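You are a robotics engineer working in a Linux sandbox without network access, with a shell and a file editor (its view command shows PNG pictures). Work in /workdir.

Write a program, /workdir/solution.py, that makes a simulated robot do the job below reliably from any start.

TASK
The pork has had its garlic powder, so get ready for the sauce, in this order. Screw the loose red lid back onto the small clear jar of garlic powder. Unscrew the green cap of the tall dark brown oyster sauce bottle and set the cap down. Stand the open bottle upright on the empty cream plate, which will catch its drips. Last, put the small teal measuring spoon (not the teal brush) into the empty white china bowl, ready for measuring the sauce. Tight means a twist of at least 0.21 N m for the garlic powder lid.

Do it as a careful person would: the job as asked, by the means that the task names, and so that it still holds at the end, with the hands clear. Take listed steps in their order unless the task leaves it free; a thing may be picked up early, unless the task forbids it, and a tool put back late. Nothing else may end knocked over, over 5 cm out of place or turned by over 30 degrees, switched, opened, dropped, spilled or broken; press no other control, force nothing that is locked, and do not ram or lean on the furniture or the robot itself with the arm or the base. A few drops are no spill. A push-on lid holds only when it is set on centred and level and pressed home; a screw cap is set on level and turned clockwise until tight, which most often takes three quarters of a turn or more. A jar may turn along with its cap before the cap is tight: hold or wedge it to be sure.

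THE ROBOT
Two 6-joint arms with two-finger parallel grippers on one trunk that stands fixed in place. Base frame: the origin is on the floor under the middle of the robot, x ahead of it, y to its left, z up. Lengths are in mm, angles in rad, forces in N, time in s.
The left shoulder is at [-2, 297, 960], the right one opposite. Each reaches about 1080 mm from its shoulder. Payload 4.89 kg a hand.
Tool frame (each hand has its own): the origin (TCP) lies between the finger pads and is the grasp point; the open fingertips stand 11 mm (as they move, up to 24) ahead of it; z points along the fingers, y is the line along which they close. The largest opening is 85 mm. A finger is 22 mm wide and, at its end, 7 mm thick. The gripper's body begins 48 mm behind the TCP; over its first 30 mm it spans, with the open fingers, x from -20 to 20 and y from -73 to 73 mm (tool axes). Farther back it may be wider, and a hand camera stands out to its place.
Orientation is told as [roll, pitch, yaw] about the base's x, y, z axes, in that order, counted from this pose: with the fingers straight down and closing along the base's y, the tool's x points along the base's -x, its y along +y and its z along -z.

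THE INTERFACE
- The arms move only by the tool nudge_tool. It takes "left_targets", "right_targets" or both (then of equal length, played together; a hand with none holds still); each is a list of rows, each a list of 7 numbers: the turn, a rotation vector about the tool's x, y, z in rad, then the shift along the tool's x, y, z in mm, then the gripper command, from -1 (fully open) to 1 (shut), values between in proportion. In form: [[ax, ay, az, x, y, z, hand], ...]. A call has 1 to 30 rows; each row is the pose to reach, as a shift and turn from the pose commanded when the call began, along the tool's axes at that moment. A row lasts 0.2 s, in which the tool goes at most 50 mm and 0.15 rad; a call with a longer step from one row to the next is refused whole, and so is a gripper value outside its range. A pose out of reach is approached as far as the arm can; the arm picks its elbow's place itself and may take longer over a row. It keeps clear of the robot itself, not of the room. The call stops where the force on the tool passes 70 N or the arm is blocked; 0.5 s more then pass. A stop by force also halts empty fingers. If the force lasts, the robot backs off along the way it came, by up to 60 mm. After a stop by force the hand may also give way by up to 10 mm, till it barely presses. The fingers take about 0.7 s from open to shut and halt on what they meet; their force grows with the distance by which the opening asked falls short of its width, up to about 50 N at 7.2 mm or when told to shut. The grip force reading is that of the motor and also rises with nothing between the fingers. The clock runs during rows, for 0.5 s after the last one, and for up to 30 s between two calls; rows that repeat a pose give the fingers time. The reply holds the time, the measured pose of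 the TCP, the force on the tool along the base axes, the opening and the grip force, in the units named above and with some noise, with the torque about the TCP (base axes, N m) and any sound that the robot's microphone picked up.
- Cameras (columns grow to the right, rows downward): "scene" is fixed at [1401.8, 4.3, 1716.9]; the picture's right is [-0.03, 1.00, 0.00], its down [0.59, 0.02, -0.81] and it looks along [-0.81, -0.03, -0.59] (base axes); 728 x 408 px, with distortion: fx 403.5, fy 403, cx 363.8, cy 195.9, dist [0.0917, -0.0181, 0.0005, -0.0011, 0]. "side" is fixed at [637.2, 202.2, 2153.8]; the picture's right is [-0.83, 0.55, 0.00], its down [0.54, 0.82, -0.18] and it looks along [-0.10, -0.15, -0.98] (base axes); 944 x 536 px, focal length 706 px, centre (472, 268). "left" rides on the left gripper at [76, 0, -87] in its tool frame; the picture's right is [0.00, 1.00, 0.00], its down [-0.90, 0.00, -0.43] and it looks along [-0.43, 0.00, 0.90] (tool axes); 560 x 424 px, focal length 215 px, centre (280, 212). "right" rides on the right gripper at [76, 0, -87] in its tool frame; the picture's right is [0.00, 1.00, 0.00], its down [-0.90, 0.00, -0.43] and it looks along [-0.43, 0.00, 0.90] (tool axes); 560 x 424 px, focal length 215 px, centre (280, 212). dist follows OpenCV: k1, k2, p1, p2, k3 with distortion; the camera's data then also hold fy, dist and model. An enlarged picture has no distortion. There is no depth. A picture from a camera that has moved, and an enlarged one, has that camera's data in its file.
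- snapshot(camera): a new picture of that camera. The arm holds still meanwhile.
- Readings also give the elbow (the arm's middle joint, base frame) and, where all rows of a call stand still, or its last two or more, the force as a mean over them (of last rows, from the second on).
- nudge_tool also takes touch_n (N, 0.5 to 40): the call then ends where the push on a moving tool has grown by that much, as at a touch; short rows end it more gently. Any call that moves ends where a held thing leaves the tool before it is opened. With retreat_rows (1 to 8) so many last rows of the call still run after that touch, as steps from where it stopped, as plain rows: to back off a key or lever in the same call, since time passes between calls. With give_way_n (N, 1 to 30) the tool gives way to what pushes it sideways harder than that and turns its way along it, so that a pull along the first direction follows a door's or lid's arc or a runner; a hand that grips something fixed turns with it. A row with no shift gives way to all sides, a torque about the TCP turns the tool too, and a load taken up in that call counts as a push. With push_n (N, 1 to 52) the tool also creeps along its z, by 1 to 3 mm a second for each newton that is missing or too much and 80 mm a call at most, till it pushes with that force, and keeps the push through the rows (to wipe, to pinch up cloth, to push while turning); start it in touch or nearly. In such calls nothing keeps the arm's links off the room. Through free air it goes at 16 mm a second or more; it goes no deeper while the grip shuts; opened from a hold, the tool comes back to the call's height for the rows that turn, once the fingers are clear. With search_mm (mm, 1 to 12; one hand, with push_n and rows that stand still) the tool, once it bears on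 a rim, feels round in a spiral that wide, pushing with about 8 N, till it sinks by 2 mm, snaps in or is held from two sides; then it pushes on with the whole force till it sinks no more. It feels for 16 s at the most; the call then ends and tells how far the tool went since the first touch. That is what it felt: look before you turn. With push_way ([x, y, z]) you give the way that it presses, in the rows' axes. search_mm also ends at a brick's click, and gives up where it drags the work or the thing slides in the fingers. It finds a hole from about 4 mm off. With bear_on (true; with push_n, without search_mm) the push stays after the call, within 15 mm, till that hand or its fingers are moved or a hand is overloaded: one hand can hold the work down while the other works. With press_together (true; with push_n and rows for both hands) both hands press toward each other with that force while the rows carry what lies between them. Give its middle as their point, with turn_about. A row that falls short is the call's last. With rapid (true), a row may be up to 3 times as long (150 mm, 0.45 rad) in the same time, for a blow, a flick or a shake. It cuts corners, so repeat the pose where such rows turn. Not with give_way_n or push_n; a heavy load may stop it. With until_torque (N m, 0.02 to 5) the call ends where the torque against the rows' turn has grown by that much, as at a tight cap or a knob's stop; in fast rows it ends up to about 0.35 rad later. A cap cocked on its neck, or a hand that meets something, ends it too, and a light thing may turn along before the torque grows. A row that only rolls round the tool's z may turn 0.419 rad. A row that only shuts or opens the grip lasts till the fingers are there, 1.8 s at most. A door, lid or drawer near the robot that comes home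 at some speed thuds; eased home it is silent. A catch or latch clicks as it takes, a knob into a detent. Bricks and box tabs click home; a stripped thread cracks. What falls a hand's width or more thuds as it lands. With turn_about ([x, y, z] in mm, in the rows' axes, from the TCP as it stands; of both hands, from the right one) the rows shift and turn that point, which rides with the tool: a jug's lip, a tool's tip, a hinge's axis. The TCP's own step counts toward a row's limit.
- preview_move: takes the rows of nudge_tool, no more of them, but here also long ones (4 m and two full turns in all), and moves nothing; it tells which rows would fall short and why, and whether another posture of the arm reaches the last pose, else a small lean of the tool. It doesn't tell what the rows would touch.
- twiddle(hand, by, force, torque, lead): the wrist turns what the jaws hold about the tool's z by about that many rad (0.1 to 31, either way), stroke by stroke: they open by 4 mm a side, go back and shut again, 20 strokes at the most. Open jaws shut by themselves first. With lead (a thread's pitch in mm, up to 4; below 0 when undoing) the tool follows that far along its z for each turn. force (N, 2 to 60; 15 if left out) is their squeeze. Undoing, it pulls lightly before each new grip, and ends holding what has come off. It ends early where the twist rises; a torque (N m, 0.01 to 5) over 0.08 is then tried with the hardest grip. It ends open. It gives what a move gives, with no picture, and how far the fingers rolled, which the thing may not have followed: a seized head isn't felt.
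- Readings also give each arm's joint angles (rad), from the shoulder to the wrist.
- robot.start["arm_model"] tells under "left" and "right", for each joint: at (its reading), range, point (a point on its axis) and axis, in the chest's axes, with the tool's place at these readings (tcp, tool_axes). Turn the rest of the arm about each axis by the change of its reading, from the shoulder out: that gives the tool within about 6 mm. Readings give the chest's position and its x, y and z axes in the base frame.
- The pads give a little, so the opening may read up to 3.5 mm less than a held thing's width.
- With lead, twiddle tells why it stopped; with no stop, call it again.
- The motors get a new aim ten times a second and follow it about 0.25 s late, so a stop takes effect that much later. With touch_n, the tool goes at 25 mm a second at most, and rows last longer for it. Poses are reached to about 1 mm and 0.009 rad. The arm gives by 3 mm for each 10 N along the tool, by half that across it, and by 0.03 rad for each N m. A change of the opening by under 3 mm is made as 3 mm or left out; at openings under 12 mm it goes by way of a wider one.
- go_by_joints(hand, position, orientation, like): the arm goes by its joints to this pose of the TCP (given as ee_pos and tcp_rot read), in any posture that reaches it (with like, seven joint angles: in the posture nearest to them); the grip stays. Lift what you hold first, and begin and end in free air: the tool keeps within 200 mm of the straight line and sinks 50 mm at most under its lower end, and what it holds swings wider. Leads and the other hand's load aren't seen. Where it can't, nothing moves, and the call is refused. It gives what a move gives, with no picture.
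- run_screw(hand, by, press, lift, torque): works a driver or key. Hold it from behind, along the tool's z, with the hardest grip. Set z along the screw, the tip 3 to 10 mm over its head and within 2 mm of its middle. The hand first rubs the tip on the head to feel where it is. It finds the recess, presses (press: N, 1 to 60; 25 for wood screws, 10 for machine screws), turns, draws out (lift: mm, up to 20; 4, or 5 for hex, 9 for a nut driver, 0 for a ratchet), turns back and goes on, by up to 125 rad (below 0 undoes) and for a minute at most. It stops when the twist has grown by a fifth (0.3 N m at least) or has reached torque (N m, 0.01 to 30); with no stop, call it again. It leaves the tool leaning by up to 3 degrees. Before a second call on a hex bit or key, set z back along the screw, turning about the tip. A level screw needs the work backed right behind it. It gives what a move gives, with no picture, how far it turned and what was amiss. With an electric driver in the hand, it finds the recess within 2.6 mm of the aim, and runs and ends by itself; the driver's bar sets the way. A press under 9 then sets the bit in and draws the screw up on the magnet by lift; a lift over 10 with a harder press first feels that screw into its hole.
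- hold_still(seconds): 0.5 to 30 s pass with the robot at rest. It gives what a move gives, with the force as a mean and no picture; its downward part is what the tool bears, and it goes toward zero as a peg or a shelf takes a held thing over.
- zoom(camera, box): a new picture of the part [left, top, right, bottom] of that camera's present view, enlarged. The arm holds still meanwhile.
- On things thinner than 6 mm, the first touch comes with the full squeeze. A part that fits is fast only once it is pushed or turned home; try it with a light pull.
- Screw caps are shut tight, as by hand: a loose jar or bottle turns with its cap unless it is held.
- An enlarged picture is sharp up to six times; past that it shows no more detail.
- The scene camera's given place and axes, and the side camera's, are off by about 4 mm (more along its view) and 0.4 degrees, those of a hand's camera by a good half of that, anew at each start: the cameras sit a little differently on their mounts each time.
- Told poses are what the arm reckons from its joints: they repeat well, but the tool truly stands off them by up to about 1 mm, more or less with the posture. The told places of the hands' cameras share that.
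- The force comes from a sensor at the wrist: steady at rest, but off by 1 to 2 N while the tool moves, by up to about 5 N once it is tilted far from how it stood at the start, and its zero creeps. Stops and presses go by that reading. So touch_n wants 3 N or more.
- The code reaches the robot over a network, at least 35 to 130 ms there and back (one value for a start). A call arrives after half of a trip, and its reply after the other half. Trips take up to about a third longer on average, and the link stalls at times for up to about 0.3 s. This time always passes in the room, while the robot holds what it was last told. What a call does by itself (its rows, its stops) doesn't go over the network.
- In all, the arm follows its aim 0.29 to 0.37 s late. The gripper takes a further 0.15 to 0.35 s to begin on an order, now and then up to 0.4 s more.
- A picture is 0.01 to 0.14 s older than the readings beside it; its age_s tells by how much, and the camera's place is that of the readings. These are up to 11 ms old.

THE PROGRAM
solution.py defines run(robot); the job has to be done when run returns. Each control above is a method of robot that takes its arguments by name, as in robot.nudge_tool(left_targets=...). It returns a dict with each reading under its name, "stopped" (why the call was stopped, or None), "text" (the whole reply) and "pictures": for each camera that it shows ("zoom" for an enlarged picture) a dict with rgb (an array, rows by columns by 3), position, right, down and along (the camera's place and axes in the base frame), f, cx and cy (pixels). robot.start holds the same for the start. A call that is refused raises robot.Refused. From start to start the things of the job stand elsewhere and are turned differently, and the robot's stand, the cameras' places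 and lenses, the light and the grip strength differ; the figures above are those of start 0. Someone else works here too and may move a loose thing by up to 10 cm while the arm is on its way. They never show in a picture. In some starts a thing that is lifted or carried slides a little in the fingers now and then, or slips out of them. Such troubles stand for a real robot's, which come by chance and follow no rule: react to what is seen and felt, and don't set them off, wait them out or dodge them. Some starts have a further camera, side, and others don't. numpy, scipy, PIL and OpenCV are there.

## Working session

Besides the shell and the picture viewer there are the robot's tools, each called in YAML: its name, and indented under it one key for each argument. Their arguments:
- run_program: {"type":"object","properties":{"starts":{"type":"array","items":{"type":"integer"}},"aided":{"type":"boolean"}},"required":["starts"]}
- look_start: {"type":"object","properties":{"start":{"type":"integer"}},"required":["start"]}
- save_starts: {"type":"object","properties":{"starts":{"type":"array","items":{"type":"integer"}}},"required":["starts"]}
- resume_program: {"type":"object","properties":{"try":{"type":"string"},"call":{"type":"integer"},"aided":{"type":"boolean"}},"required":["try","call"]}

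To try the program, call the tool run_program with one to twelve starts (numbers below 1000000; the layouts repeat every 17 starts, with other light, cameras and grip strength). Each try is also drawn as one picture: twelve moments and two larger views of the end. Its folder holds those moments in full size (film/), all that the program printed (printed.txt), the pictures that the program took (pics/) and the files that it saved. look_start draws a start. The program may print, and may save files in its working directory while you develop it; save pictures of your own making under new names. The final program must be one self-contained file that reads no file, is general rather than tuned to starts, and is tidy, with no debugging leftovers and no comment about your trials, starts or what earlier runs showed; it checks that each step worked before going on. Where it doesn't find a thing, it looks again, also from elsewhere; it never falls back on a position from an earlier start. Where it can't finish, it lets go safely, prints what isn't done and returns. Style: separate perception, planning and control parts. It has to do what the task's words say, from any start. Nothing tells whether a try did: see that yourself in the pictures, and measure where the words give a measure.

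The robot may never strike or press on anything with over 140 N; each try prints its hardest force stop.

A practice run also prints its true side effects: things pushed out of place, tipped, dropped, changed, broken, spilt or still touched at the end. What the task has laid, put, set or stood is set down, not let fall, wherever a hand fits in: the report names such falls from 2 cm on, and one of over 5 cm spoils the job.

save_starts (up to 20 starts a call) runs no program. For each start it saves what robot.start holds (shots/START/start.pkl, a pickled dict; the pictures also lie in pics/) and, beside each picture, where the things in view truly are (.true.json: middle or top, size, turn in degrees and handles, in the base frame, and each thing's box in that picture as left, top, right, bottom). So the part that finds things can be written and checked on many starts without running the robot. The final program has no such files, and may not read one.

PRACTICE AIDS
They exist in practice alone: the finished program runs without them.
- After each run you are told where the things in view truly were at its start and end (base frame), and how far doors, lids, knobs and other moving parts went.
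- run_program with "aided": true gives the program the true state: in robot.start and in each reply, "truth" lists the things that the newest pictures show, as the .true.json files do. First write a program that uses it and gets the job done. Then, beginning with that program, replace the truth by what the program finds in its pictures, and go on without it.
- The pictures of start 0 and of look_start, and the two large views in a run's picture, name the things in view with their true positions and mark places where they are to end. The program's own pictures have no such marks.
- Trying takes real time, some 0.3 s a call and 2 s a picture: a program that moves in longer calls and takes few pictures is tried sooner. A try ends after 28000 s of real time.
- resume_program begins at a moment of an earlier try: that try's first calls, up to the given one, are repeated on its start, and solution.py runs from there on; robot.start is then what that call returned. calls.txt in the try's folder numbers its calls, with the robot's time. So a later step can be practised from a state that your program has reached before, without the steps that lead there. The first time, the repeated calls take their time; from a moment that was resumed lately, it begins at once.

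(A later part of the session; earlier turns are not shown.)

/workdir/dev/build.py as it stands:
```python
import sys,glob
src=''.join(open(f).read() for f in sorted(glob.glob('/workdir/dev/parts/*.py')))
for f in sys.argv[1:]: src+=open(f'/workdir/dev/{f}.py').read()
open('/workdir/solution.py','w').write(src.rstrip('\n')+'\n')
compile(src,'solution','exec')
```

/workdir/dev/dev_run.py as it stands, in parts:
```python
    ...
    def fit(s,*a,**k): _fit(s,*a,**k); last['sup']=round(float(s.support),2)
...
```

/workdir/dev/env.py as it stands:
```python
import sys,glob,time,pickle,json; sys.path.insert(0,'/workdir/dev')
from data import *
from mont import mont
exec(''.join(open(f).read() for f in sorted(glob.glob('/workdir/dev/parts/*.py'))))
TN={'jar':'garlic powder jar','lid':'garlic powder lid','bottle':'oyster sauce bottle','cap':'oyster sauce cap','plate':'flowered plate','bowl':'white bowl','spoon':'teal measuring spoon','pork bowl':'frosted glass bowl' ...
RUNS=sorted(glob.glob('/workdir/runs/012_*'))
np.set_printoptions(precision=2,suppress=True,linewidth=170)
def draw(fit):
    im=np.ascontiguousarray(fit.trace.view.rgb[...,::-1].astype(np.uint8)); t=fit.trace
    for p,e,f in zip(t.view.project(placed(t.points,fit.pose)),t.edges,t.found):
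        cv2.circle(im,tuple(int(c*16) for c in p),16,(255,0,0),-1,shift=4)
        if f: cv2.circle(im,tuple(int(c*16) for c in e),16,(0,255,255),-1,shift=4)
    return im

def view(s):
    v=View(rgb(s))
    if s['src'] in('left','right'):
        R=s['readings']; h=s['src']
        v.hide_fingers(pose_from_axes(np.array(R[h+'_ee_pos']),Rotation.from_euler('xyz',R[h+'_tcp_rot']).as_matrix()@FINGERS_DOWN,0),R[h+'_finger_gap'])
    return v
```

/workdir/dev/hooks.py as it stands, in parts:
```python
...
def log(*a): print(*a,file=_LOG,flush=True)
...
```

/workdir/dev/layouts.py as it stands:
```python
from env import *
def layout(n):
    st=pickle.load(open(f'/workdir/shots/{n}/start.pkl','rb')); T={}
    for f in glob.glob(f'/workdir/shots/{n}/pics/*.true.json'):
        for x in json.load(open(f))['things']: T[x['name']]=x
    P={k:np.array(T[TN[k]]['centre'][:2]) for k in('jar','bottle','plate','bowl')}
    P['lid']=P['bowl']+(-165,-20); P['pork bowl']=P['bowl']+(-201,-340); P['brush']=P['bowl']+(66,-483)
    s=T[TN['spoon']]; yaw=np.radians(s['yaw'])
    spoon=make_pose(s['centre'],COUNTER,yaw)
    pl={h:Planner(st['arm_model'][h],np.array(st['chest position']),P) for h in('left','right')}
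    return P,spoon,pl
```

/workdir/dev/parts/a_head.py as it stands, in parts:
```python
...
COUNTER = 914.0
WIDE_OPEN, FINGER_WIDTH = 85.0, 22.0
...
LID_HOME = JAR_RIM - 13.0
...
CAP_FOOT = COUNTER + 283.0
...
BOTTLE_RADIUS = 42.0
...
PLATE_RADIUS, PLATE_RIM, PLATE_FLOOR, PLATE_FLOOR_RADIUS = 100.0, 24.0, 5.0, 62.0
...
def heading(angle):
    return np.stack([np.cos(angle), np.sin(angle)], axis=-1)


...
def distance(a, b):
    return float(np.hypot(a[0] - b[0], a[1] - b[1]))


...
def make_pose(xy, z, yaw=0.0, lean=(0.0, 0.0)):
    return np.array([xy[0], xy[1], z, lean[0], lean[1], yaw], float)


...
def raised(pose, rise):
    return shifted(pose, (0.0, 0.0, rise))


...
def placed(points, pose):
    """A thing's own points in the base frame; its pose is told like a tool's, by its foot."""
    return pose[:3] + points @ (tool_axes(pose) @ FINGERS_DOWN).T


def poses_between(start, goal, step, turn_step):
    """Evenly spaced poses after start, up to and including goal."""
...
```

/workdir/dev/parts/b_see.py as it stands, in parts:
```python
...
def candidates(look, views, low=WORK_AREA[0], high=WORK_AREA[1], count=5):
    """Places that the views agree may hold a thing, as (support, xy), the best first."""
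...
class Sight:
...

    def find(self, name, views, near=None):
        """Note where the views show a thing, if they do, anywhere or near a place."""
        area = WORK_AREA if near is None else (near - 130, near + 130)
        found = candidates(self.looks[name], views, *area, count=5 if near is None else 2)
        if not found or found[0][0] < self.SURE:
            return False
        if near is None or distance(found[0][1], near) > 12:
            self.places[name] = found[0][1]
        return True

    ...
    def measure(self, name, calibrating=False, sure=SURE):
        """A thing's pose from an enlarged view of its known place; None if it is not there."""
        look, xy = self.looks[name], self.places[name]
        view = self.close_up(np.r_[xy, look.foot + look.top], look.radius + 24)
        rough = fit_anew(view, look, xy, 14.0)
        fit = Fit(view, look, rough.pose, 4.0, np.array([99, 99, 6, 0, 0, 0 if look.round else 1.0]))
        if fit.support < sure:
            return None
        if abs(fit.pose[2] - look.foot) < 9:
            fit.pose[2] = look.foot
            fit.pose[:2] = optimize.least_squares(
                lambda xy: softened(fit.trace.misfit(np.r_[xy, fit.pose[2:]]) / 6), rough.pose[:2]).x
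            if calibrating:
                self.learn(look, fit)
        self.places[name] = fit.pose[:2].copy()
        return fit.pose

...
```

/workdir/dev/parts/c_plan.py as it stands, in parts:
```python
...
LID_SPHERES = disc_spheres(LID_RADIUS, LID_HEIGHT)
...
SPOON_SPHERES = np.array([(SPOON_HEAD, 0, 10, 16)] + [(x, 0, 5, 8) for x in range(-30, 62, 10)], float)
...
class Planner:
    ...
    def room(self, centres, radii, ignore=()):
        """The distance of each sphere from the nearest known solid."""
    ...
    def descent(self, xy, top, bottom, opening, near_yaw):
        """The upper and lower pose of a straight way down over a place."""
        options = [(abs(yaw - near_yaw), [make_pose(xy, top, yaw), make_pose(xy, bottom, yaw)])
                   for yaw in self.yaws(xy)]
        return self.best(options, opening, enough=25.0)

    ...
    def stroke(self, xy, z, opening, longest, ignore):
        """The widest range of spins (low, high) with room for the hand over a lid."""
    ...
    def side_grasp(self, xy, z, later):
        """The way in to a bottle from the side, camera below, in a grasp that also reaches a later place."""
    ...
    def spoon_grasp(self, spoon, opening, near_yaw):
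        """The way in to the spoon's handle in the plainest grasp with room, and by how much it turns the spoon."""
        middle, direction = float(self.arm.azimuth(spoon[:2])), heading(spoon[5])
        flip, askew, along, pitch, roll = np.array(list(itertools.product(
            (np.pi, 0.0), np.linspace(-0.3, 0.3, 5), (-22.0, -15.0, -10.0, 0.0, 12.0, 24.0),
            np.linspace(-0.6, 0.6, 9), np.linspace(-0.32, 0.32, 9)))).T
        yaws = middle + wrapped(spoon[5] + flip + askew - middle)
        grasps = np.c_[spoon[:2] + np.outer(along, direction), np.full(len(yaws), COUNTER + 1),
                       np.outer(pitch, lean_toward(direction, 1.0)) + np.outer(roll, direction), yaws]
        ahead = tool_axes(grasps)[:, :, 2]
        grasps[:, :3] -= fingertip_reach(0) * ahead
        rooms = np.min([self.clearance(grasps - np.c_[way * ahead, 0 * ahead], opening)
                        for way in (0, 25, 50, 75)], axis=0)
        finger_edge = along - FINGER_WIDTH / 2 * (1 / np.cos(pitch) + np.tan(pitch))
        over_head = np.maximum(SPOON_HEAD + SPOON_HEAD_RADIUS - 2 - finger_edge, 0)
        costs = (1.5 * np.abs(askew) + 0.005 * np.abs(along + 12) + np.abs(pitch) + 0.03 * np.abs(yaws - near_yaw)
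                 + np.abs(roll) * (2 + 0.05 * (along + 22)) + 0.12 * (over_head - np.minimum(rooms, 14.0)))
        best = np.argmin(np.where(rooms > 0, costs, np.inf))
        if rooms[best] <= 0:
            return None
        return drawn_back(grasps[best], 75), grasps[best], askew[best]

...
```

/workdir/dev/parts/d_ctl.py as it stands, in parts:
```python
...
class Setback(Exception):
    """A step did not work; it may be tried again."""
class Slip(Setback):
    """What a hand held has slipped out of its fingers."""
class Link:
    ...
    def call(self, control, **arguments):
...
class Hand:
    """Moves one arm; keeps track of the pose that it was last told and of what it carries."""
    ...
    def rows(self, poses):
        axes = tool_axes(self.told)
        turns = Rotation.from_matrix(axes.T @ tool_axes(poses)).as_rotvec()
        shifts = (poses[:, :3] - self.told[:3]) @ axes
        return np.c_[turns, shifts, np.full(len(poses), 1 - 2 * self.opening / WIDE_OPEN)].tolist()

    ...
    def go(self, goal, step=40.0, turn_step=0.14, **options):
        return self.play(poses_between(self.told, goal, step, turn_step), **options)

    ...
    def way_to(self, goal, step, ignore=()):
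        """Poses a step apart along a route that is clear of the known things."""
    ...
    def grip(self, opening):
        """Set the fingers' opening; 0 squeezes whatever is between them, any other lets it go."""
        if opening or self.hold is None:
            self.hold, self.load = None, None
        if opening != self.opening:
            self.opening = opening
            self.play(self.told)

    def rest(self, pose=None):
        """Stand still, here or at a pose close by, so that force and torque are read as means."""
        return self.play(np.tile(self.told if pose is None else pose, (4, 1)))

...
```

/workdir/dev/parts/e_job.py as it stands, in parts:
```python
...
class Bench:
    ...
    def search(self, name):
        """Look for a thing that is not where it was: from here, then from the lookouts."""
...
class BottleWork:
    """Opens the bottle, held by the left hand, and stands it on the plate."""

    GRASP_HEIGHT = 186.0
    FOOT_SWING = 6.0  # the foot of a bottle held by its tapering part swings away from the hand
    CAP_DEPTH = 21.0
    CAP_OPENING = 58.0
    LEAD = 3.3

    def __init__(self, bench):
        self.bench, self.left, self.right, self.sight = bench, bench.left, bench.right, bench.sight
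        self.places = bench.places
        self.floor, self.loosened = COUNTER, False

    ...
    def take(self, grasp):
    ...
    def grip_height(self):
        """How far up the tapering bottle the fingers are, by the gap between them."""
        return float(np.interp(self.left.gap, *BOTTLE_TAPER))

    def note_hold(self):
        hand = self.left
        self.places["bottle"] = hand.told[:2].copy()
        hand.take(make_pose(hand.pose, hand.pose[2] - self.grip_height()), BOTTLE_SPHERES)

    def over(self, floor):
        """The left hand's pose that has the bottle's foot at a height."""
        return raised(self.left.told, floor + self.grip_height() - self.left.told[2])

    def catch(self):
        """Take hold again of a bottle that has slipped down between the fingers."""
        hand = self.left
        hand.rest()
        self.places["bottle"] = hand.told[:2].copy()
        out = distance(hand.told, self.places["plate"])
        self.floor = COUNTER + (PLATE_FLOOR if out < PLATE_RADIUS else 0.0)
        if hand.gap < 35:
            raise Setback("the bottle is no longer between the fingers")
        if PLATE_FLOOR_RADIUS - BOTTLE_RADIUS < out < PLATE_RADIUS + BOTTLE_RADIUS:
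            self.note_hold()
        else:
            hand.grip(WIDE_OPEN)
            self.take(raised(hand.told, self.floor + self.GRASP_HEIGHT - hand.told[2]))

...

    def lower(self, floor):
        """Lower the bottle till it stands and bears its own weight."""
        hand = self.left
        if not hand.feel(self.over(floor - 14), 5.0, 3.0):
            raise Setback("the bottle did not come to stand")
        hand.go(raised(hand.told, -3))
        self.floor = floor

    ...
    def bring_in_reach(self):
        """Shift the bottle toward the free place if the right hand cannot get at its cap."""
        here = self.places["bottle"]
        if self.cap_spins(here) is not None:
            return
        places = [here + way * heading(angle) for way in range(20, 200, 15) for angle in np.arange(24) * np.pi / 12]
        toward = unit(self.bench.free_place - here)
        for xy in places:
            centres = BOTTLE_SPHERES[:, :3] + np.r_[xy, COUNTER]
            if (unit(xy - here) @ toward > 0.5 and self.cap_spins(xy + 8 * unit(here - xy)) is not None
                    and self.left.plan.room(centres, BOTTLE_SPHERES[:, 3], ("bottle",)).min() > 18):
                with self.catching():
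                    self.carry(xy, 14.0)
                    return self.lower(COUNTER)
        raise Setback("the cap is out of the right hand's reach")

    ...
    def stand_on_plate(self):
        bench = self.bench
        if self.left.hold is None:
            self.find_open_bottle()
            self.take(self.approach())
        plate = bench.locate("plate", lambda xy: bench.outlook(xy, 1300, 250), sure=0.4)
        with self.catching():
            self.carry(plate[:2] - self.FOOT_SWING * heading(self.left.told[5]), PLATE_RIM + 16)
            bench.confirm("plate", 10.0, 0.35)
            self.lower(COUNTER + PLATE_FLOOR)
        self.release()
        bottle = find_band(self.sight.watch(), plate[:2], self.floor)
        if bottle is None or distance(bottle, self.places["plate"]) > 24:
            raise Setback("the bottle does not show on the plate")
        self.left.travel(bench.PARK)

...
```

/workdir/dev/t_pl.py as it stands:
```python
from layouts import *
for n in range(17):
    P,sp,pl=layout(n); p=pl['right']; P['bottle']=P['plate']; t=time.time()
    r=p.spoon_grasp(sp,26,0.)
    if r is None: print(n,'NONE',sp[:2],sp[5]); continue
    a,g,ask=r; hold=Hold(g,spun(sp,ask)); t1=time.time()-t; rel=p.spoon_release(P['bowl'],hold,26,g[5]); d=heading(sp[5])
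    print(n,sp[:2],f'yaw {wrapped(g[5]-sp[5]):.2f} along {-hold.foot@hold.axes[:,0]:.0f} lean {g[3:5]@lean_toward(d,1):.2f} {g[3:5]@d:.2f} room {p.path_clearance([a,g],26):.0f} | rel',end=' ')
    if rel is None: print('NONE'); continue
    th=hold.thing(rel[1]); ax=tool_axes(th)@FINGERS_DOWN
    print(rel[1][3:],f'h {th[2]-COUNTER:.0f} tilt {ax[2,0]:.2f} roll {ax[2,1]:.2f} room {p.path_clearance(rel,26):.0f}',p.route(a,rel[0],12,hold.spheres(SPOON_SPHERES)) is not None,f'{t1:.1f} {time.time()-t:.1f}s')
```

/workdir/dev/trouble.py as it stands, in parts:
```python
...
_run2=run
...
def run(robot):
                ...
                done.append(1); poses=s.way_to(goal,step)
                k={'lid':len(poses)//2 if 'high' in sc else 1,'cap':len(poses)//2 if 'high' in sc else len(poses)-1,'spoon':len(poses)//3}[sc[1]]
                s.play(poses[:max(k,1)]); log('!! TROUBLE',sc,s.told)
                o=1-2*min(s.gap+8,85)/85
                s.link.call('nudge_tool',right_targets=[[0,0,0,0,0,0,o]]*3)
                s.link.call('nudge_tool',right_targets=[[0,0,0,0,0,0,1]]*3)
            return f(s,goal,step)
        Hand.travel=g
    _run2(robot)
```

```bash
cd /workdir/dev && python3 build.py hooks dev_run && cat > t_lidroom.py <<'E'
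from layouts import *
rng=np.random.default_rng(0); tot=0; bad=[]
for n in range(17):
    P,sp,pl=layout(n); p=pl['right']; l0=P['lid'].copy()
    for k in range(14):
        xy=l0+100*np.sqrt(rng.random())*heading(rng.random()*6.28)
        if p.room(LID_SPHERES[:,:3]+np.r_[xy,COUNTER],LID_SPHERES[:,3]).min()<10: continue
        if xy[1]<P['pork bowl'][1]+215 and xy[0]<P['pork bowl'][0]+150: continue
        tot+=1
        w=p.descent(xy,COUNTER+65,COUNTER+20,85,0.)
        if w is None: bad.append((n,(xy-l0).round(),{k:round(distance(xy,P[k])) for k in('jar','bottle','bowl','plate')}))
print(tot,len(bad)); [print(b) for b in bad]
E
python3 t_lidroom.py
```

```text
181 17
(0, array([ 77., -47.]), {'jar': 252, 'bottle': 285, 'bowl': 111, 'plate': 288})
(0, array([-58.,  52.]), {'jar': 159, 'bottle': 133, 'bowl': 226, 'plate': 239})
(1, array([-60.,  75.]), {'jar': 174, 'bottle': 118, 'bowl': 232, 'plate': 223})
(3, array([ 60., -28.]), {'jar': 225, 'bottle': 224, 'bowl': 115, 'plate': 270})
(4, array([-91., -37.]), {'jar': 81, 'bottle': 153, 'bowl': 262, 'plate': 331})
(5, array([-32.,  82.]), {'jar': 127, 'bottle': 93, 'bowl': 206, 'plate': 199})
(6, array([ 2., 93.]), {'jar': 207, 'bottle': 92, 'bowl': 179, 'plate': 172})
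(8, array([ 69., -42.]), {'jar': 193, 'bottle': 280, 'bowl': 114, 'plate': 283})
(9, array([56., 48.]), {'jar': 215, 'bottle': 181, 'bowl': 113, 'plate': 195})
(10, array([-62.,  30.]), {'jar': 132, 'bottle': 85, 'bowl': 227, 'plate': 259})
(12, array([-3., 69.]), {'jar': 212, 'bottle': 140, 'bowl': 175, 'plate': 194})
(14, array([ 71., -43.]), {'jar': 241, 'bottle': 216, 'bowl': 113, 'plate': 284})
(14, array([39., 82.]), {'jar': 218, 'bottle': 130, 'bowl': 140, 'plate': 166})
(14, array([57., -3.]), {'jar': 222, 'bottle': 180, 'bowl': 111, 'plate': 246})
(15, array([11., 72.]), {'jar': 225, 'bottle': 132, 'bowl': 163, 'plate': 186})
(15, array([-16.,  66.]), {'jar': 200, 'bottle': 106, 'bowl': 186, 'plate': 203})
(15, array([28., 79.]), {'jar': 243, 'bottle': 149, 'bowl': 149, 'plate': 173})
```

```bash
cd /workdir/dev && cat > t_rand.py <<'E'
from layouts import *
rng=np.random.default_rng(1)
B=[];J=[];S=[];O=[]
for n in range(17):
    P,sp,pl=layout(n); B.append(P['bottle']-P['bowl']); J.append(P['jar']-P['bowl']); S.append(sp[:2]-P['bowl']); O.append(P['bowl'])
for nm,a in (('bottle',B),('jar',J),('spoon',S),('bowl',O)): print(nm,np.min(a,0),np.max(a,0))
print('min jar-bottle',min(distance(a,b) for a,b in zip(B,J)))
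P,sp,pl=layout(0); bad={}; tot=0
u=lambda a,m: rng.uniform(np.min(a,0)-m,np.max(a,0)+m)
while tot<150:
    o=np.array([rng.choice([775,825,875]),rng.choice([-90,-40,10])],float)
    P.update(bowl=o,plate=o+(-75,220),lid=o+(-165,-20),jar=o+u(J,10),bottle=o+u(B,10)); P['pork bowl']=o+(-201,-340); P['brush']=o+(66,-483)
    if distance(P['jar'],P['bottle'])<100: continue
    spoon=make_pose(o+u(S,5),COUNTER,rng.uniform(-3.14,3.14))
    tot+=1; p=pl['right']; r={}
    r['lid']=p.descent(P['lid'],COUNTER+65,COUNTER+20,85,0.)
    r['stroke']=p.stroke(P['jar'],LID_HOME+20,77,2.6,('jar',))
    r['cap']=p.stroke(P['bottle'],CAP_FOOT+56,58,3.0,('bottle',))
    r['side']=pl['left'].side_grasp(P['bottle'],COUNTER+186,P['plate'])
    b=P['bottle']; P['bottle']=P['plate']
    r['spoon']=p.spoon_grasp(spoon,26,0.) if p.room(placed(SPOON_SPHERES[:,:3],spoon),SPOON_SPHERES[:,3]).min()>5 else 1
    for k,v in r.items():
        if v is None: bad.setdefault(k,[]).append((o.tolist(),(b-o).round().tolist(),(P['jar']-o).round().tolist(),(spoon[:2]-o).round().tolist(),round(spoon[5],1)))
for k,v in bad.items():
    print(k,len(v),'of',tot); [print('  ',x) for x in v[:8]]
E
time python3 t_rand.py
```

```text
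bottle [-356.   31.] [-252.  108.]
jar [-381.  -75.] [-285.   50.]
spoon [ -20. -348.] [  89. -138.]
bowl [775. -90.] [875.  10.]
min jar-bottle 102.61578825892242
cap 15 of 150
   ([825.0, 10.0], [-251.0, 81.0], [-342.0, -73.0], [-11.0, -328.0], np.float64(-0.2))
   ([875.0, 10.0], [-264.0, 111.0], [-368.0, 7.0], [-6.0, -172.0], np.float64(1.7))
   ([875.0, -40.0], [-249.0, 99.0], [-359.0, 10.0], [9.0, -303.0], np.float64(1.7))
   ([875.0, 10.0], [-281.0, 105.0], [-290.0, -18.0], [21.0, -196.0], np.float64(1.6))
   ([875.0, 10.0], [-325.0, 111.0], [-388.0, -84.0], [69.0, -268.0], np.float64(2.2))
   ([875.0, 10.0], [-252.0, 46.0], [-367.0, -16.0], [2.0, -136.0], np.float64(2.5))
   ([875.0, -40.0], [-263.0, 113.0], [-343.0, -31.0], [73.0, -254.0], np.float64(2.1))
   ([825.0, 10.0], [-279.0, 105.0], [-284.0, -14.0], [-12.0, -250.0], np.float64(-2.6))
spoon 4 of 150
   ([875.0, -90.0], [-255.0, 62.0], [-347.0, -19.0], [7.0, -349.0], np.float64(-1.3))
   ([875.0, 10.0], [-277.0, 24.0], [-381.0, -39.0], [-21.0, -343.0], np.float64(2.3))
   ([825.0, 10.0], [-333.0, 58.0], [-342.0, -82.0], [-22.0, -322.0], np.float64(-1.3))
   ([875.0, -40.0], [-322.0, 92.0], [-344.0, -11.0], [-13.0, -340.0], np.float64(-1.2))
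real	1m12.058s
user	1m9.336s
sys	0m2.874s
```

```bash
cd /workdir/dev && python3 - <<'E'
p='/workdir/dev/parts/c_plan.py'; s=open(p).read()
s=s.replace("np.linspace(-0.6, 0.6, 9), np.linspace(-0.32, 0.32, 9)))).T","np.linspace(-0.75, 0.75, 11), np.linspace(-0.48, 0.48, 13)))).T")
old="""                 + np.abs(roll) * (2 + 0.05 * (along + 22)) + 0.12 * (over_head - np.minimum(rooms, 14.0)))
"""
new="""                 + np.abs(roll) * (2 + 0.05 * (along + 22)) + 0.12 * (over_head - np.minimum(rooms, 14.0))
                 + 1.5 * (np.abs(pitch) > 0.7) + 1.5 * (np.abs(roll) > 0.35))
"""
assert old in s; s=s.replace(old,new); open(p,'w').write(s)

p='/workdir/dev/parts/e_job.py'; s=open(p).read()
old=s[s.index("    def catch(self):"):s.index("    def lower(self, floor):")]
new='''    def lift(self, level):
        """Bring the bottle's foot to a height, however the bottle slides in the fingers meanwhile."""
        hand = self.left
        for _ in range(4):
            if abs(self.over(level)[2] - hand.told[2]) < 4:
                return self.note_hold()
            hand.go(self.over(level), 12.0)
        raise Setback("the bottle keeps sliding in the fingers")

    def catch(self):
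        """Lift a bottle that has slipped down between the fingers; on flat ground, stand it and take it anew."""
        hand = self.left
        self.places["bottle"] = hand.told[:2].copy()
        out = distance(hand.told, self.places["plate"])
        self.floor = COUNTER + (PLATE_FLOOR if out < PLATE_RADIUS else 0.0)
        on_rim = PLATE_FLOOR_RADIUS - BOTTLE_RADIUS < out < PLATE_RADIUS + BOTTLE_RADIUS
        for _ in range(3):
            hand.rest()
            if hand.gap < 30:
                break
            with contextlib.suppress(Slip):
                self.note_hold()
                if on_rim:
                    return self.lift(self.CARRY_LEVEL)
                self.lift(self.floor + 8)
                self.lower(self.floor)
                hand.grip(WIDE_OPEN)
                return self.take(raised(hand.told, self.floor + self.GRASP_HEIGHT - hand.told[2]))
        raise Setback("the bottle is no longer between the fingers")

    @contextlib.contextmanager
    def catching(self):
        try:
            yield
        except Slip:
            self.catch()
            raise

    def carry(self, xy, level):
        """Take the bottle over a place in short legs, seeing to its height after each."""
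        hand = self.left
        self.lift(level)
        for pose in hand.way_to(np.r_[xy, hand.told[2:]], 36.0, ignore=("bottle", "plate")):
            if hand.go(raised(pose, hand.told[2] - pose[2]), 18.0):
                raise Setback("the left hand was stopped with the bottle")
            self.lift(level)

'''
s=s.replace(old,new)
s=s.replace("self.carry(xy, 14.0)","self.carry(xy, COUNTER + 14)")
s=s.replace("heading(self.left.told[5]), PLATE_RIM + 16)","heading(self.left.told[5]), self.CARRY_LEVEL)")
s=s.replace("    GRASP_HEIGHT = 186.0\n","    GRASP_HEIGHT = 186.0\n    CARRY_LEVEL = COUNTER + PLATE_RIM + 16\n")
open(p,'w').write(s)
E
grep -n "def route" -A24 parts/c_plan.py | head -5; python3 build.py hooks dev_run; python3 t_pl.py | cut -c1-70 ; python3 t_rand.py | tail -6
```

```text
130:    def route(self, start, goal, opening, load=None, ignore=()):
131-        """Waypoints after start that lead to goal, as low and as short as there is room for."""
132-        ends = self.clearance([start, goal], opening, load, ignore)
133-        if ends[1] == self.UNREACHABLE:
134-            return None
0 [ 854. -283.] yaw -2.84 along 11 lean 0.00 0.00 room 17 | rel [ 0.08
1 [ 788. -178.] yaw 0.00 along -11 lean -0.15 0.32 room 14 | rel [ 0. 
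2 [ 857. -357.] yaw -3.14 along -10 lean 0.00 0.00 room 14 | rel [ 0.1
3 [ 875. -309.] yaw -3.14 along -10 lean 0.00 0.00 room 29 | rel [ 0.0
4 [ 817. -381.] yaw 0.00 along -22 lean -0.00 -0.16 room 19 | rel [ 0.
5 [ 785. -318.] yaw 0.00 along -19 lean 0.15 -0.00 room 16 | rel [0.  
6 [ 809. -294.] yaw -0.15 along -28 lean 0.60 -0.08 room 11 | rel [-0.
7 [ 925. -284.] yaw -3.14 along -15 lean -0.00 -0.08 room 15 | rel [-0
8 [ 809. -388.] yaw -0.15 along -28 lean 0.60 -0.08 room 6 | rel [-0.0
9 [ 813. -224.] yaw -3.14 along -20 lean 0.45 0.00 room 19 | rel [-0.0
10 [ 837. -384.] yaw -3.14 along -20 lean 0.45 0.00 room 15 | rel [0. 
11 [ 855. -370.] yaw -3.14 along 12 lean 0.00 0.00 room 16 | rel [ 0.2
12 [ 763. -263.] yaw -3.14 along -28 lean 0.60 -0.32 room 18 | rel [-0
13 [ 964. -324.] yaw -3.14 along -22 lean -0.00 0.16 room 47 | rel [ 0
14 [ 890. -293.] yaw 0.00 along -15 lean 0.00 0.00 room 18 | rel [ 0.3
15 [ 858. -246.] yaw 0.00 along 0 lean 0.00 0.00 room 18 | rel [ 0.21 
16 [ 805. -301.] yaw 2.99 along 37 lean -0.60 0.08 room 16 | rel [-0.0
   ([875.0, 10.0], [-252.0, 46.0], [-367.0, -16.0], [2.0, -136.0], np.float64(2.5))
   ([875.0, -40.0], [-263.0, 113.0], [-343.0, -31.0], [73.0, -254.0], np.float64(2.1))
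   ([825.0, 10.0], [-279.0, 105.0], [-284.0, -14.0], [-12.0, -250.0], np.float64(-2.6))
spoon 2 of 150
   ([875.0, 10.0], [-277.0, 24.0], [-381.0, -39.0], [-21.0, -343.0], np.float64(2.3))
   ([875.0, -40.0], [-322.0, 92.0], [-344.0, -11.0], [-13.0, -340.0], np.float64(-1.2))
```

```bash
cd /workdir && grep -h "^## measure" runs/01[6-9]*/log.txt runs/020*/log.txt | python3 -c "
import sys,re,collections
c=collections.Counter()
for l in sys.stdin:
    n=re.search(r\"'(\w+)'\",l).group(1)
    if 'None, \'sup' in l: c[n,'none']+=1; continue
    z=float(re.findall(r'-?\d+\.?\d*',l)[2]); c[n,round(z)]+=1
print(sorted(c.items(),key=str))"
cd dev && python3 - <<'E'
p='/workdir/dev/parts/e_job.py'; s=open(p).read()
old=s[s.index("        for _ in range(3):\n            hand.rest()\n            if hand.gap < 30"):s.index("                if on_rim:")]
new='''        for _ in range(3):
            with contextlib.suppress(Slip):
                hand.rest()
                if hand.gap < 30:
                    break
                self.note_hold()
'''
s=s.replace(old,new)
old=s[s.index("        self.lift(level)\n        for pose in hand.way_to"):s.index("    def lower(self, floor):")]
new='''        self.lift(level)
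        height = hand.told[2] - level
        for pose in hand.way_to(np.r_[xy, hand.told[2:]], 36.0, ignore=("bottle", "plate")):
            if hand.go(raised(pose, self.grip_height() - height), 18.0):
                raise Setback("the left hand was stopped with the bottle")
            self.lift(pose[2] - height)

'''
s=s.replace(old,new); open(p,'w').write(s)
p='/workdir/dev/parts/b_see.py'; s=open(p).read()
old='''        found = candidates(self.looks[name], views, *area, count=5 if near is None else 2)
'''
new='''        found = candidates(self.looks[name], views, *area, count=5 if near is None else 2)
        found = [(support, xy) for support, xy in found if not self.occupied(xy, name)]
'''
assert old in s; s=s.replace(old,new)
old='''    def find(self, name, views, near=None):'''
new='''    def occupied(self, xy, name):
        """Whether another thing stands where a thing would have to be."""
        return any(distance(xy, self.places[other]) < self.looks[name].radius + look.radius - 30
                   for other, look in self.looks.items() if other != name and other in self.places)

    def find(self, name, views, near=None):'''
s=s.replace(old,new)
s=s.replace("        if fit.support < sure:\n            return None\n        if abs(fit.pose[2]","        if fit.support < sure or fit.pose[2] < look.foot - 14:\n            return None\n        if abs(fit.pose[2]")
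open(p,'w').write(s)
E
grep -v "egg roll" ../runs/020_start64/log.txt | awk '/TROUBLE/{f=1} f' | grep -E "contact_side|SETBACK|truth garlic powder jar|measure" | head -24 | cut -c1-170
```

```text
[(('bottle', 'none'), 1), (('bottle', 1197), 136), (('bowl', 'none'), 1), (('bowl', 914), 83), (('cap', 914), 49), (('jar', 'none'), 3), (('jar', 1013), 46), (('jar', 914), 47), (('lid', 'none'), 3), (('lid', 914), 238), (('plate', 'none'), 40), (('plate', 896), 1), (('plate', 905), 1), (('plate', 914), 99)]
## contact_side [0.38 0.92]
## contact_side [-0.75  0.66]
## contact_side [0.49 0.87]
## contact_side [-0.55  0.84]
## contact_side [ 1.   -0.06]
## contact_side [-0.82 -0.57]
## contact_side [0.42 0.91]
## contact_side [ 0.99 -0.11]
## contact_side [-0.44  0.9 ]
## contact_side [0.16 0.99]
!! SETBACK the lid does not sink onto the jar's neck
  [90] zoom right measure jar
## measure ('jar', ([556.29, -64.54, 914.  ,   0.  ,   0.  ,   0.1 ]), 'sup', 1.1, 'truth', ([557., -65., 970.]), 'mount', ([-2.42,  0.18,  0.2 ]))
  [117] zoom right measure jar
## measure ('jar', ([ 555.26,  -63.37, 1013.  ,    0.  ,    0.  ,    0.  ]), 'sup', 1.02, 'truth', ([556., -64., 970.]), 'mount', ([-2.42,  0.18,  0.2 ]))
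  [123] zoom right measure bottle
## measure ('bottle', ([ 584.72,   51.2 , 1197.  ,    0.  ,    0.  ,    0.  ]), 'sup', 1.0, 'truth', ([ 585.,   51., 1061.]), 'mount', ([-2.42,  0.18,  0.2 ]))
  [125] zoom right measure bottle
## measure ('bottle', ([ 584.93,   50.92, 1197.  ,    0.  ,    0.  ,    0.  ]), 'sup', 0.96, 'truth', ([ 585.,   51., 1061.]), 'mount', ([-2.42,  0.18,  0.2 ]))
  [129] zoom right measure bottle
## measure ('bottle', ([ 584.96,   50.99, 1197.  ,    0.  ,    0.  ,    0.  ]), 'sup', 1.01, 'truth', ([ 585.,   51., 1061.]), 'mount', ([-2.42,  0.18,  0.2 ]))
  [150] zoom right measure cap
## measure ('cap', ([716.62, -57.83, 914.  ,   0.  ,   0.  ,   0.  ]), 'sup', 0.86, 'truth', ([717., -58., 921.]), 'mount', ([-2.42,  0.18,  0.2 ]))
  [152] zoom right measure plate
```

```bash
cd /workdir/dev && python3 - <<'E'
s=open('trouble.py').read()
import re
s=re.sub(r"SCEN=\{.*\}\n","SCEN={0:'bottle 175 slip',1:'bottle 150 slip',2:'bottle 125 slip',3:'bottle 100 slip',4:'bottle 75 slip',5:'bottle 45 slip',6:'bottle 175 silent',7:'bottle 150 silent',8:'bottle 125 silent',9:'bottle 90 silent',10:'bottle 20 slip',12:'bottle 210 slip',11:'',13:'',14:'',15:'',16:''}\n",s)
s=s.replace("    _run2(robot)\n",'''    if sc and sc[0]=='bottle':
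        f=Hand.go
        def g(s,goal,step=40.0,turn_step=0.14,**o):
            if s.side=='left' and s.hold is not None and step==18.0 and not done and distance(goal,s.plan.places['plate'])<float(sc[1]):
                done.append(1); poses=poses_between(s.told,goal,step,turn_step); rows=s.rows(poses); rows[0][6]=1-2*(s.gap+6)/85
                log('!! TROUBLE',sc,distance(s.told,s.plan.places['plate']),distance(goal,s.plan.places['plate']))
                s.link.call('nudge_tool',left_targets=rows+[rows[-1]]); s.told=goal.copy()
                if sc[2]=='slip': s.hold=s.load=None; raise Slip('artificial')
                return None
            return f(s,goal,step,turn_step,**o)
        Hand.go=g
    _run2(robot)
''')
open('trouble.py','w').write(s)
E
python3 build.py hooks dev_run trouble
```

```text
(no output)
```

run_program:
  starts: [68,69,70,71,72,73,74,75,76,77,78,80]
  aided: true

```text
start 68: the program ran to its end; ended at 271 s after 157 calls; force stops 0; side effects: none; picture: runs/021_start68/film.png
truly, at the start (base frame, mm): garlic powder jar middle [485.0, -65.0, 970.0], turned 105.0 degrees; oyster sauce bottle middle [469.0, 41.0, 1061.0], turned -1.0 degrees; flowered plate middle [750.0, 230.0, 926.0], turned 90.0 degrees; teal measuring spoon middle [854.0, -282.0, 917.0], turned 1.0 degrees; white bowl middle [825.0, 10.0, 957.0], turned 90.0 degrees; oyster sauce cap middle [469.0, 41.0, 1204.0], turned -1.0 degrees
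truly, at the end (base frame, mm): garlic powder jar middle [486.0, -65.0, 970.0], turned 108.0 degrees; oyster sauce bottle middle [744.0, 232.0, 1066.0], turned -16.0 degrees; flowered plate middle [750.0, 230.0, 926.0], turned 90.0 degrees; teal measuring spoon middle [827.0, 12.0, 950.0], turned 40.0 degrees; white bowl middle [824.0, 10.0, 957.0], turned 91.0 degrees; garlic powder lid middle [486.0, -65.0, 1021.0], turned -23.0 degrees; frosted glass bowl middle [624.0, -330.0, 992.0], turned 90.0 degrees; oyster sauce cap middle [660.0, -10.0, 921.0], turned -115.0 degrees; cutting board middle [566.0, -322.0, 922.0], turned 99.0 degrees
truly, parts that move: kitchen scale tare button slides from 0 (shut) to 2 (open) mm: -0 at the start, -0 to -0 on the way, -0 at the end
scenario ['bottle', '175', 'slip'] (np.float64(0.0), 0)
!! [101] artificial
!! [102] what the left hand held has slipped out
!! [103] the bottle is no longer between the fingers
calls 157 t 270.9

start 69: the program ran to its end; ended at 251 s after 152 calls; force stops 0; side effects: none; picture: runs/021_start69/film.png
truly, at the start (base frame, mm): garlic powder jar middle [435.0, -115.0, 970.0], turned 105.0 degrees; oyster sauce bottle middle [432.0, 15.0, 1061.0], turned 94.0 degrees; flowered plate middle [700.0, 180.0, 926.0], turned 90.0 degrees; teal measuring spoon middle [788.0, -178.0, 917.0], turned 3.0 degrees; white bowl middle [775.0, -40.0, 957.0], turned 90.0 degrees; oyster sauce cap middle [432.0, 15.0, 1204.0], turned 94.0 degrees
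truly, at the end (base frame, mm): garlic powder jar middle [436.0, -115.0, 970.0], turned 104.0 degrees; oyster sauce bottle middle [690.0, 186.0, 1066.0], turned 96.0 degrees; flowered plate middle [702.0, 181.0, 926.0], turned 90.0 degrees; teal measuring spoon middle [780.0, -47.0, 955.0], turned -3.0 degrees; white bowl middle [774.0, -40.0, 957.0], turned 90.0 degrees; garlic powder lid middle [436.0, -115.0, 1021.0], turned -55.0 degrees; oyster sauce cap middle [609.0, -60.0, 921.0], turned -23.0 degrees; frosted glass bowl middle [574.0, -380.0, 992.0], turned 90.0 degrees
truly, parts that move: kitchen scale tare button slides from 0 (shut) to 2 (open) mm: -0 at the start, -0 to -0 on the way, -0 at the end
scenario ['bottle', '150', 'slip'] (np.float64(0.0), 1)
!! [93] artificial
!! [122] what the right hand held has slipped out
calls 152 t 250.9

start 70: the program ran to its end; ended at 224 s after 183 calls; force stops 0; side effects: none; picture: runs/021_start70/film.png
truly, at the start (base frame, mm): garlic powder jar middle [517.0, -116.0, 970.0], turned -84.0 degrees; oyster sauce bottle middle [544.0, -17.0, 1061.0], turned 101.0 degrees; flowered plate middle [750.0, 130.0, 926.0], turned 90.0 degrees; teal measuring spoon middle [857.0, -357.0, 917.0], turned -96.0 degrees; white bowl middle [825.0, -90.0, 957.0], turned 90.0 degrees; oyster sauce cap middle [544.0, -17.0, 1204.0], turned 101.0 degrees
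truly, at the end (base frame, mm): garlic powder jar middle [518.0, -115.0, 970.0], turned -83.0 degrees; oyster sauce bottle middle [655.0, 68.0, 1061.0], turned 99.0 degrees; flowered plate middle [771.0, 146.0, 926.0], turned 90.0 degrees; teal measuring spoon middle [857.0, -357.0, 917.0], turned -96.0 degrees; white bowl middle [825.0, -90.0, 957.0], turned 90.0 degrees; garlic powder lid middle [518.0, -115.0, 1021.0], turned -79.0 degrees; oyster sauce cap middle [663.0, -107.0, 921.0], turned 12.0 degrees; frosted glass bowl middle [624.0, -430.0, 992.0], turned 90.0 degrees
scenario ['bottle', '125', 'slip'] (np.float64(0.0), 2)
!! [99] artificial
!! [117] the plate does not show clearly
!! [132] the plate does not show clearly
!! [147] the plate does not show clearly
!! [162] the plate does not show clearly
!! [177] the plate does not show clearly
Not done: standing the bottle on the plate; putting the spoon into the bowl (the plate does not show clearly).
calls 183 t 223.5

start 71: the program ran to its end; ended at 241 s after 145 calls; force stops 0; side effects: none; picture: runs/021_start71/film.png
truly, at the start (base frame, mm): garlic powder jar middle [496.0, -72.0, 970.0], turned -167.0 degrees; oyster sauce bottle middle [541.0, 46.0, 1061.0], turned 25.0 degrees; flowered plate middle [750.0, 180.0, 926.0], turned 90.0 degrees; teal measuring spoon middle [875.0, -309.0, 917.0], turned -115.0 degrees; white bowl middle [825.0, -40.0, 957.0], turned 90.0 degrees; oyster sauce cap middle [541.0, 46.0, 1204.0], turned 25.0 degrees
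truly, at the end (base frame, mm): garlic powder jar middle [496.0, -72.0, 970.0], turned -166.0 degrees; oyster sauce bottle middle [744.0, 182.0, 1066.0], turned 26.0 degrees; flowered plate middle [752.0, 181.0, 926.0], turned 90.0 degrees; teal measuring spoon middle [828.0, -42.0, 948.0], turned -135.0 degrees; white bowl middle [825.0, -40.0, 957.0], turned 90.0 degrees; garlic powder lid middle [496.0, -72.0, 1021.0], turned -63.0 degrees; oyster sauce cap middle [661.0, -62.0, 921.0], turned -91.0 degrees; frosted glass bowl middle [624.0, -380.0, 992.0], turned 90.0 degrees
scenario ['bottle', '100', 'slip'] (np.float64(0.0), 3)
!! [90] what the left hand held has slipped out
!! [105] artificial
calls 145 t 241.0

start 72: the program ran to its end; ended at 229 s after 133 calls; force stops 0; side effects: none; picture: runs/021_start72/film.png
truly, at the start (base frame, mm): garlic powder jar middle [441.0, -76.0, 970.0], turned 75.0 degrees; oyster sauce bottle middle [467.0, 47.0, 1061.0], turned 155.0 degrees; flowered plate middle [700.0, 180.0, 926.0], turned 90.0 degrees; teal measuring spoon middle [817.0, -381.0, 917.0], turned -84.0 degrees; white bowl middle [775.0, -40.0, 957.0], turned 90.0 degrees; oyster sauce cap middle [467.0, 47.0, 1204.0], turned 155.0 degrees; frosted glass bowl middle [574.0, -380.0, 992.0], turned 90.0 degrees
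truly, at the end (base frame, mm): garlic powder jar middle [442.0, -76.0, 970.0], turned 76.0 degrees; oyster sauce bottle middle [697.0, 185.0, 1066.0], turned 162.0 degrees; flowered plate middle [704.0, 184.0, 926.0], turned 87.0 degrees; teal measuring spoon middle [778.0, -43.0, 952.0], turned -73.0 degrees; white bowl middle [775.0, -40.0, 957.0], turned 90.0 degrees; garlic powder lid middle [442.0, -76.0, 1021.0], turned -55.0 degrees; oyster sauce cap middle [614.0, -57.0, 921.0], turned 38.0 degrees; frosted glass bowl middle [574.0, -380.0, 992.0], turned 90.0 degrees
scenario ['bottle', '75', 'slip'] (np.float64(0.0), 4)
!! [94] artificial
calls 133 t 228.9

start 73: the program ran to its end; ended at 228 s after 131 calls; force stops 0; side effects: none; picture: runs/021_start73/film.png
truly, at the start (base frame, mm): garlic powder jar middle [487.0, -66.0, 970.0], turned 12.0 degrees; oyster sauce bottle middle [490.0, 51.0, 1061.0], turned -148.0 degrees; flowered plate middle [700.0, 180.0, 926.0], turned 90.0 degrees; teal measuring spoon middle [785.0, -318.0, 917.0], turned 142.0 degrees; white bowl middle [775.0, -40.0, 957.0], turned 90.0 degrees; oyster sauce cap middle [490.0, 51.0, 1204.0], turned -148.0 degrees; frosted glass bowl middle [574.0, -380.0, 992.0], turned 90.0 degrees
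truly, at the end (base frame, mm): garlic powder jar middle [486.0, -65.0, 970.0], turned 11.0 degrees; oyster sauce bottle middle [703.0, 177.0, 1066.0], turned -148.0 degrees; flowered plate middle [700.0, 181.0, 926.0], turned 91.0 degrees; teal measuring spoon middle [774.0, -41.0, 948.0], turned 140.0 degrees; white bowl middle [775.0, -40.0, 957.0], turned 90.0 degrees; garlic powder lid middle [486.0, -65.0, 1021.0], turned -70.0 degrees; oyster sauce cap middle [611.0, -59.0, 921.0], turned 118.0 degrees; frosted glass bowl middle [574.0, -380.0, 992.0], turned 90.0 degrees
truly, parts that move: kitchen scale tare button slides from 0 (shut) to 2 (open) mm: -0 at the start, -0 to -0 on the way, -0 at the end
scenario ['bottle', '45', 'slip'] (np.float64(0.0), 5)
!! [94] artificial
calls 131 t 227.8

start 74: the program ran to its end; ended at 241 s after 142 calls; force stops 0; side effects: none; picture: runs/021_start74/film.png
truly, at the start (base frame, mm): garlic powder jar middle [456.0, 60.0, 970.0], turned -146.0 degrees; oyster sauce bottle middle [570.0, 90.0, 1061.0], turned 90.0 degrees; flowered plate middle [750.0, 230.0, 926.0], turned 90.0 degrees; teal measuring spoon middle [809.0, -294.0, 917.0], turned -93.0 degrees; white bowl middle [825.0, 10.0, 957.0], turned 90.0 degrees; oyster sauce cap middle [570.0, 90.0, 1204.0], turned 90.0 degrees
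truly, at the end (base frame, mm): garlic powder jar middle [455.0, 61.0, 970.0], turned -147.0 degrees; oyster sauce bottle middle [735.0, 234.0, 1066.0], turned 88.0 degrees; flowered plate middle [753.0, 232.0, 926.0], turned 91.0 degrees; teal measuring spoon middle [808.0, 16.0, 956.0], turned 23.0 degrees; white bowl middle [825.0, 11.0, 957.0], turned 90.0 degrees; garlic powder lid middle [455.0, 61.0, 1021.0], turned -105.0 degrees; frosted glass bowl middle [624.0, -330.0, 992.0], turned 90.0 degrees; oyster sauce cap middle [664.0, -10.0, 921.0], turned -25.0 degrees; cutting board middle [566.0, -322.0, 922.0], turned 99.0 degrees
scenario ['bottle', '175', 'silent'] (np.float64(0.0), 6)
calls 142 t 240.8

start 75: the program ran to its end; ended at 230 s after 133 calls; force stops 0; side effects: none; picture: runs/021_start75/film.png
truly, at the start (base frame, mm): garlic powder jar middle [494.0, -41.0, 970.0], turned -134.0 degrees; oyster sauce bottle middle [618.0, 68.0, 1061.0], turned 139.0 degrees; flowered plate middle [800.0, 180.0, 926.0], turned 90.0 degrees; teal measuring spoon middle [925.0, -284.0, 917.0], turned 96.0 degrees; white bowl middle [875.0, -40.0, 957.0], turned 90.0 degrees; oyster sauce cap middle [618.0, 68.0, 1204.0], turned 139.0 degrees
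truly, at the end (base frame, mm): garlic powder jar middle [494.0, -41.0, 970.0], turned -130.0 degrees; oyster sauce bottle middle [790.0, 164.0, 1066.0], turned 138.0 degrees; flowered plate middle [800.0, 180.0, 926.0], turned 90.0 degrees; teal measuring spoon middle [883.0, -49.0, 953.0], turned 138.0 degrees; white bowl middle [875.0, -40.0, 957.0], turned 90.0 degrees; garlic powder lid middle [494.0, -41.0, 1021.0], turned -90.0 degrees; oyster sauce cap middle [709.0, -54.0, 921.0], turned 27.0 degrees; frosted glass bowl middle [674.0, -380.0, 992.0], turned 90.0 degrees
truly, parts that move: kitchen scale tare button slides from 0 (shut) to 2 (open) mm: -0 at the start, -0 to -0 on the way, -0 at the end
scenario ['bottle', '150', 'silent'] (np.float64(0.0), 7)
calls 133 t 230.2

start 76: the program ran to its end; ended at 237 s after 142 calls; force stops 0; side effects: none; picture: runs/021_start76/film.png
truly, at the start (base frame, mm): garlic powder jar middle [540.0, -65.0, 970.0], turned 131.0 degrees; oyster sauce bottle middle [496.0, 53.0, 1061.0], turned 82.0 degrees; flowered plate middle [750.0, 180.0, 926.0], turned 90.0 degrees; teal measuring spoon middle [809.0, -388.0, 917.0], turned -105.0 degrees; white bowl middle [825.0, -40.0, 957.0], turned 90.0 degrees; oyster sauce cap middle [496.0, 53.0, 1204.0], turned 82.0 degrees
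truly, at the end (base frame, mm): garlic powder jar middle [540.0, -65.0, 970.0], turned 136.0 degrees; oyster sauce bottle middle [748.0, 193.0, 1066.0], turned 96.0 degrees; flowered plate middle [764.0, 191.0, 926.0], turned 88.0 degrees; teal measuring spoon middle [808.0, -44.0, 951.0], turned 11.0 degrees; white bowl middle [825.0, -40.0, 957.0], turned 90.0 degrees; garlic powder lid middle [540.0, -65.0, 1021.0], turned -160.0 degrees; oyster sauce cap middle [657.0, -61.0, 921.0], turned -14.0 degrees; frosted glass bowl middle [624.0, -380.0, 992.0], turned 90.0 degrees
scenario ['bottle', '125', 'silent'] (np.float64(0.0), 8)
!! [106] the plate is no longer where it was
calls 142 t 236.8

start 77: the program ran to its end; ended at 261 s after 156 calls; force stops 0; side effects: none; picture: runs/021_start77/film.png
truly, at the start (base frame, mm): garlic powder jar middle [505.0, -6.0, 970.0], turned -9.0 degrees; oyster sauce bottle middle [545.0, 97.0, 1061.0], turned -12.0 degrees; flowered plate middle [750.0, 230.0, 926.0], turned 90.0 degrees; teal measuring spoon middle [813.0, -224.0, 917.0], turned -84.0 degrees; white bowl middle [825.0, 10.0, 957.0], turned 90.0 degrees; oyster sauce cap middle [545.0, 97.0, 1204.0], turned -12.0 degrees
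truly, at the end (base frame, mm): garlic powder jar middle [507.0, -5.0, 970.0], turned -8.0 degrees; oyster sauce bottle middle [757.0, 234.0, 1066.0], turned 3.0 degrees; flowered plate middle [757.0, 233.0, 926.0], turned 84.0 degrees; teal measuring spoon middle [824.0, 10.0, 947.0], turned -13.0 degrees; white bowl middle [825.0, 10.0, 957.0], turned 90.0 degrees; garlic powder lid middle [507.0, -5.0, 1021.0], turned -68.0 degrees; frosted glass bowl middle [624.0, -330.0, 992.0], turned 90.0 degrees; oyster sauce cap middle [661.0, -11.0, 921.0], turned -129.0 degrees; cutting board middle [566.0, -322.0, 922.0], turned 98.0 degrees
truly, parts that move: kitchen scale tare button slides from 0 (shut) to 2 (open) mm: -0 at the start, -0 to -0 on the way, -0 at the end
scenario ['bottle', '90', 'silent'] (np.float64(0.0), 9)
!! [113] the bottle does not show on the plate
calls 156 t 260.9

start 78: the program ran to its end; ended at 236 s after 139 calls; force stops 0; side effects: none; picture: runs/021_start78/film.png
truly, at the start (base frame, mm): garlic powder jar middle [468.0, -55.0, 970.0], turned 140.0 degrees; oyster sauce bottle middle [571.0, 51.0, 1061.0], turned -90.0 degrees; flowered plate middle [750.0, 180.0, 926.0], turned 90.0 degrees; teal measuring spoon middle [837.0, -385.0, 917.0], turned -115.0 degrees; white bowl middle [825.0, -40.0, 957.0], turned 90.0 degrees; oyster sauce cap middle [571.0, 51.0, 1204.0], turned -90.0 degrees
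truly, at the end (base frame, mm): garlic powder jar middle [467.0, -55.0, 970.0], turned 139.0 degrees; oyster sauce bottle middle [745.0, 181.0, 1066.0], turned -79.0 degrees; flowered plate middle [750.0, 180.0, 926.0], turned 89.0 degrees; teal measuring spoon middle [809.0, -34.0, 952.0], turned -23.0 degrees; white bowl middle [825.0, -40.0, 957.0], turned 90.0 degrees; garlic powder lid middle [467.0, -55.0, 1021.0], turned -75.0 degrees; oyster sauce cap middle [662.0, -62.0, 921.0], turned 155.0 degrees; frosted glass bowl middle [624.0, -380.0, 992.0], turned 90.0 degrees
scenario ['bottle', '20', 'slip'] (np.float64(0.0), 10)
!! [96] artificial
calls 139 t 236.0

start 80: the program ran to its end; ended at 243 s after 146 calls; force stops 0; side effects: none; picture: runs/021_start80/film.png
truly, at the start (base frame, mm): garlic powder jar middle [435.0, -65.0, 970.0], turned 105.0 degrees; oyster sauce bottle middle [468.0, 50.0, 1061.0], turned 34.0 degrees; flowered plate middle [700.0, 230.0, 926.0], turned 90.0 degrees; teal measuring spoon middle [763.0, -263.0, 917.0], turned -75.0 degrees; white bowl middle [775.0, 10.0, 957.0], turned 90.0 degrees; oyster sauce cap middle [468.0, 50.0, 1204.0], turned 34.0 degrees
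truly, at the end (base frame, mm): garlic powder jar middle [433.0, -66.0, 970.0], turned 109.0 degrees; oyster sauce bottle middle [708.0, 226.0, 1066.0], turned 35.0 degrees; flowered plate middle [700.0, 230.0, 926.0], turned 90.0 degrees; teal measuring spoon middle [756.0, 9.0, 952.0], turned -11.0 degrees; white bowl middle [774.0, 10.0, 957.0], turned 90.0 degrees; garlic powder lid middle [433.0, -66.0, 1021.0], turned -39.0 degrees; frosted glass bowl middle [574.0, -330.0, 992.0], turned 90.0 degrees; oyster sauce cap middle [609.0, -6.0, 921.0], turned -79.0 degrees; cutting board middle [516.0, -322.0, 922.0], turned 98.0 degrees
truly, parts that move: kitchen scale tare button slides from 0 (shut) to 2 (open) mm: -0 at the start, -0 to -0 on the way, -0 at the end
scenario ['bottle', '210', 'slip'] (np.float64(0.0), 12)
!! [92] artificial
!! [97] the fingers touched something on the way to the bottle
calls 146 t 243.3
```

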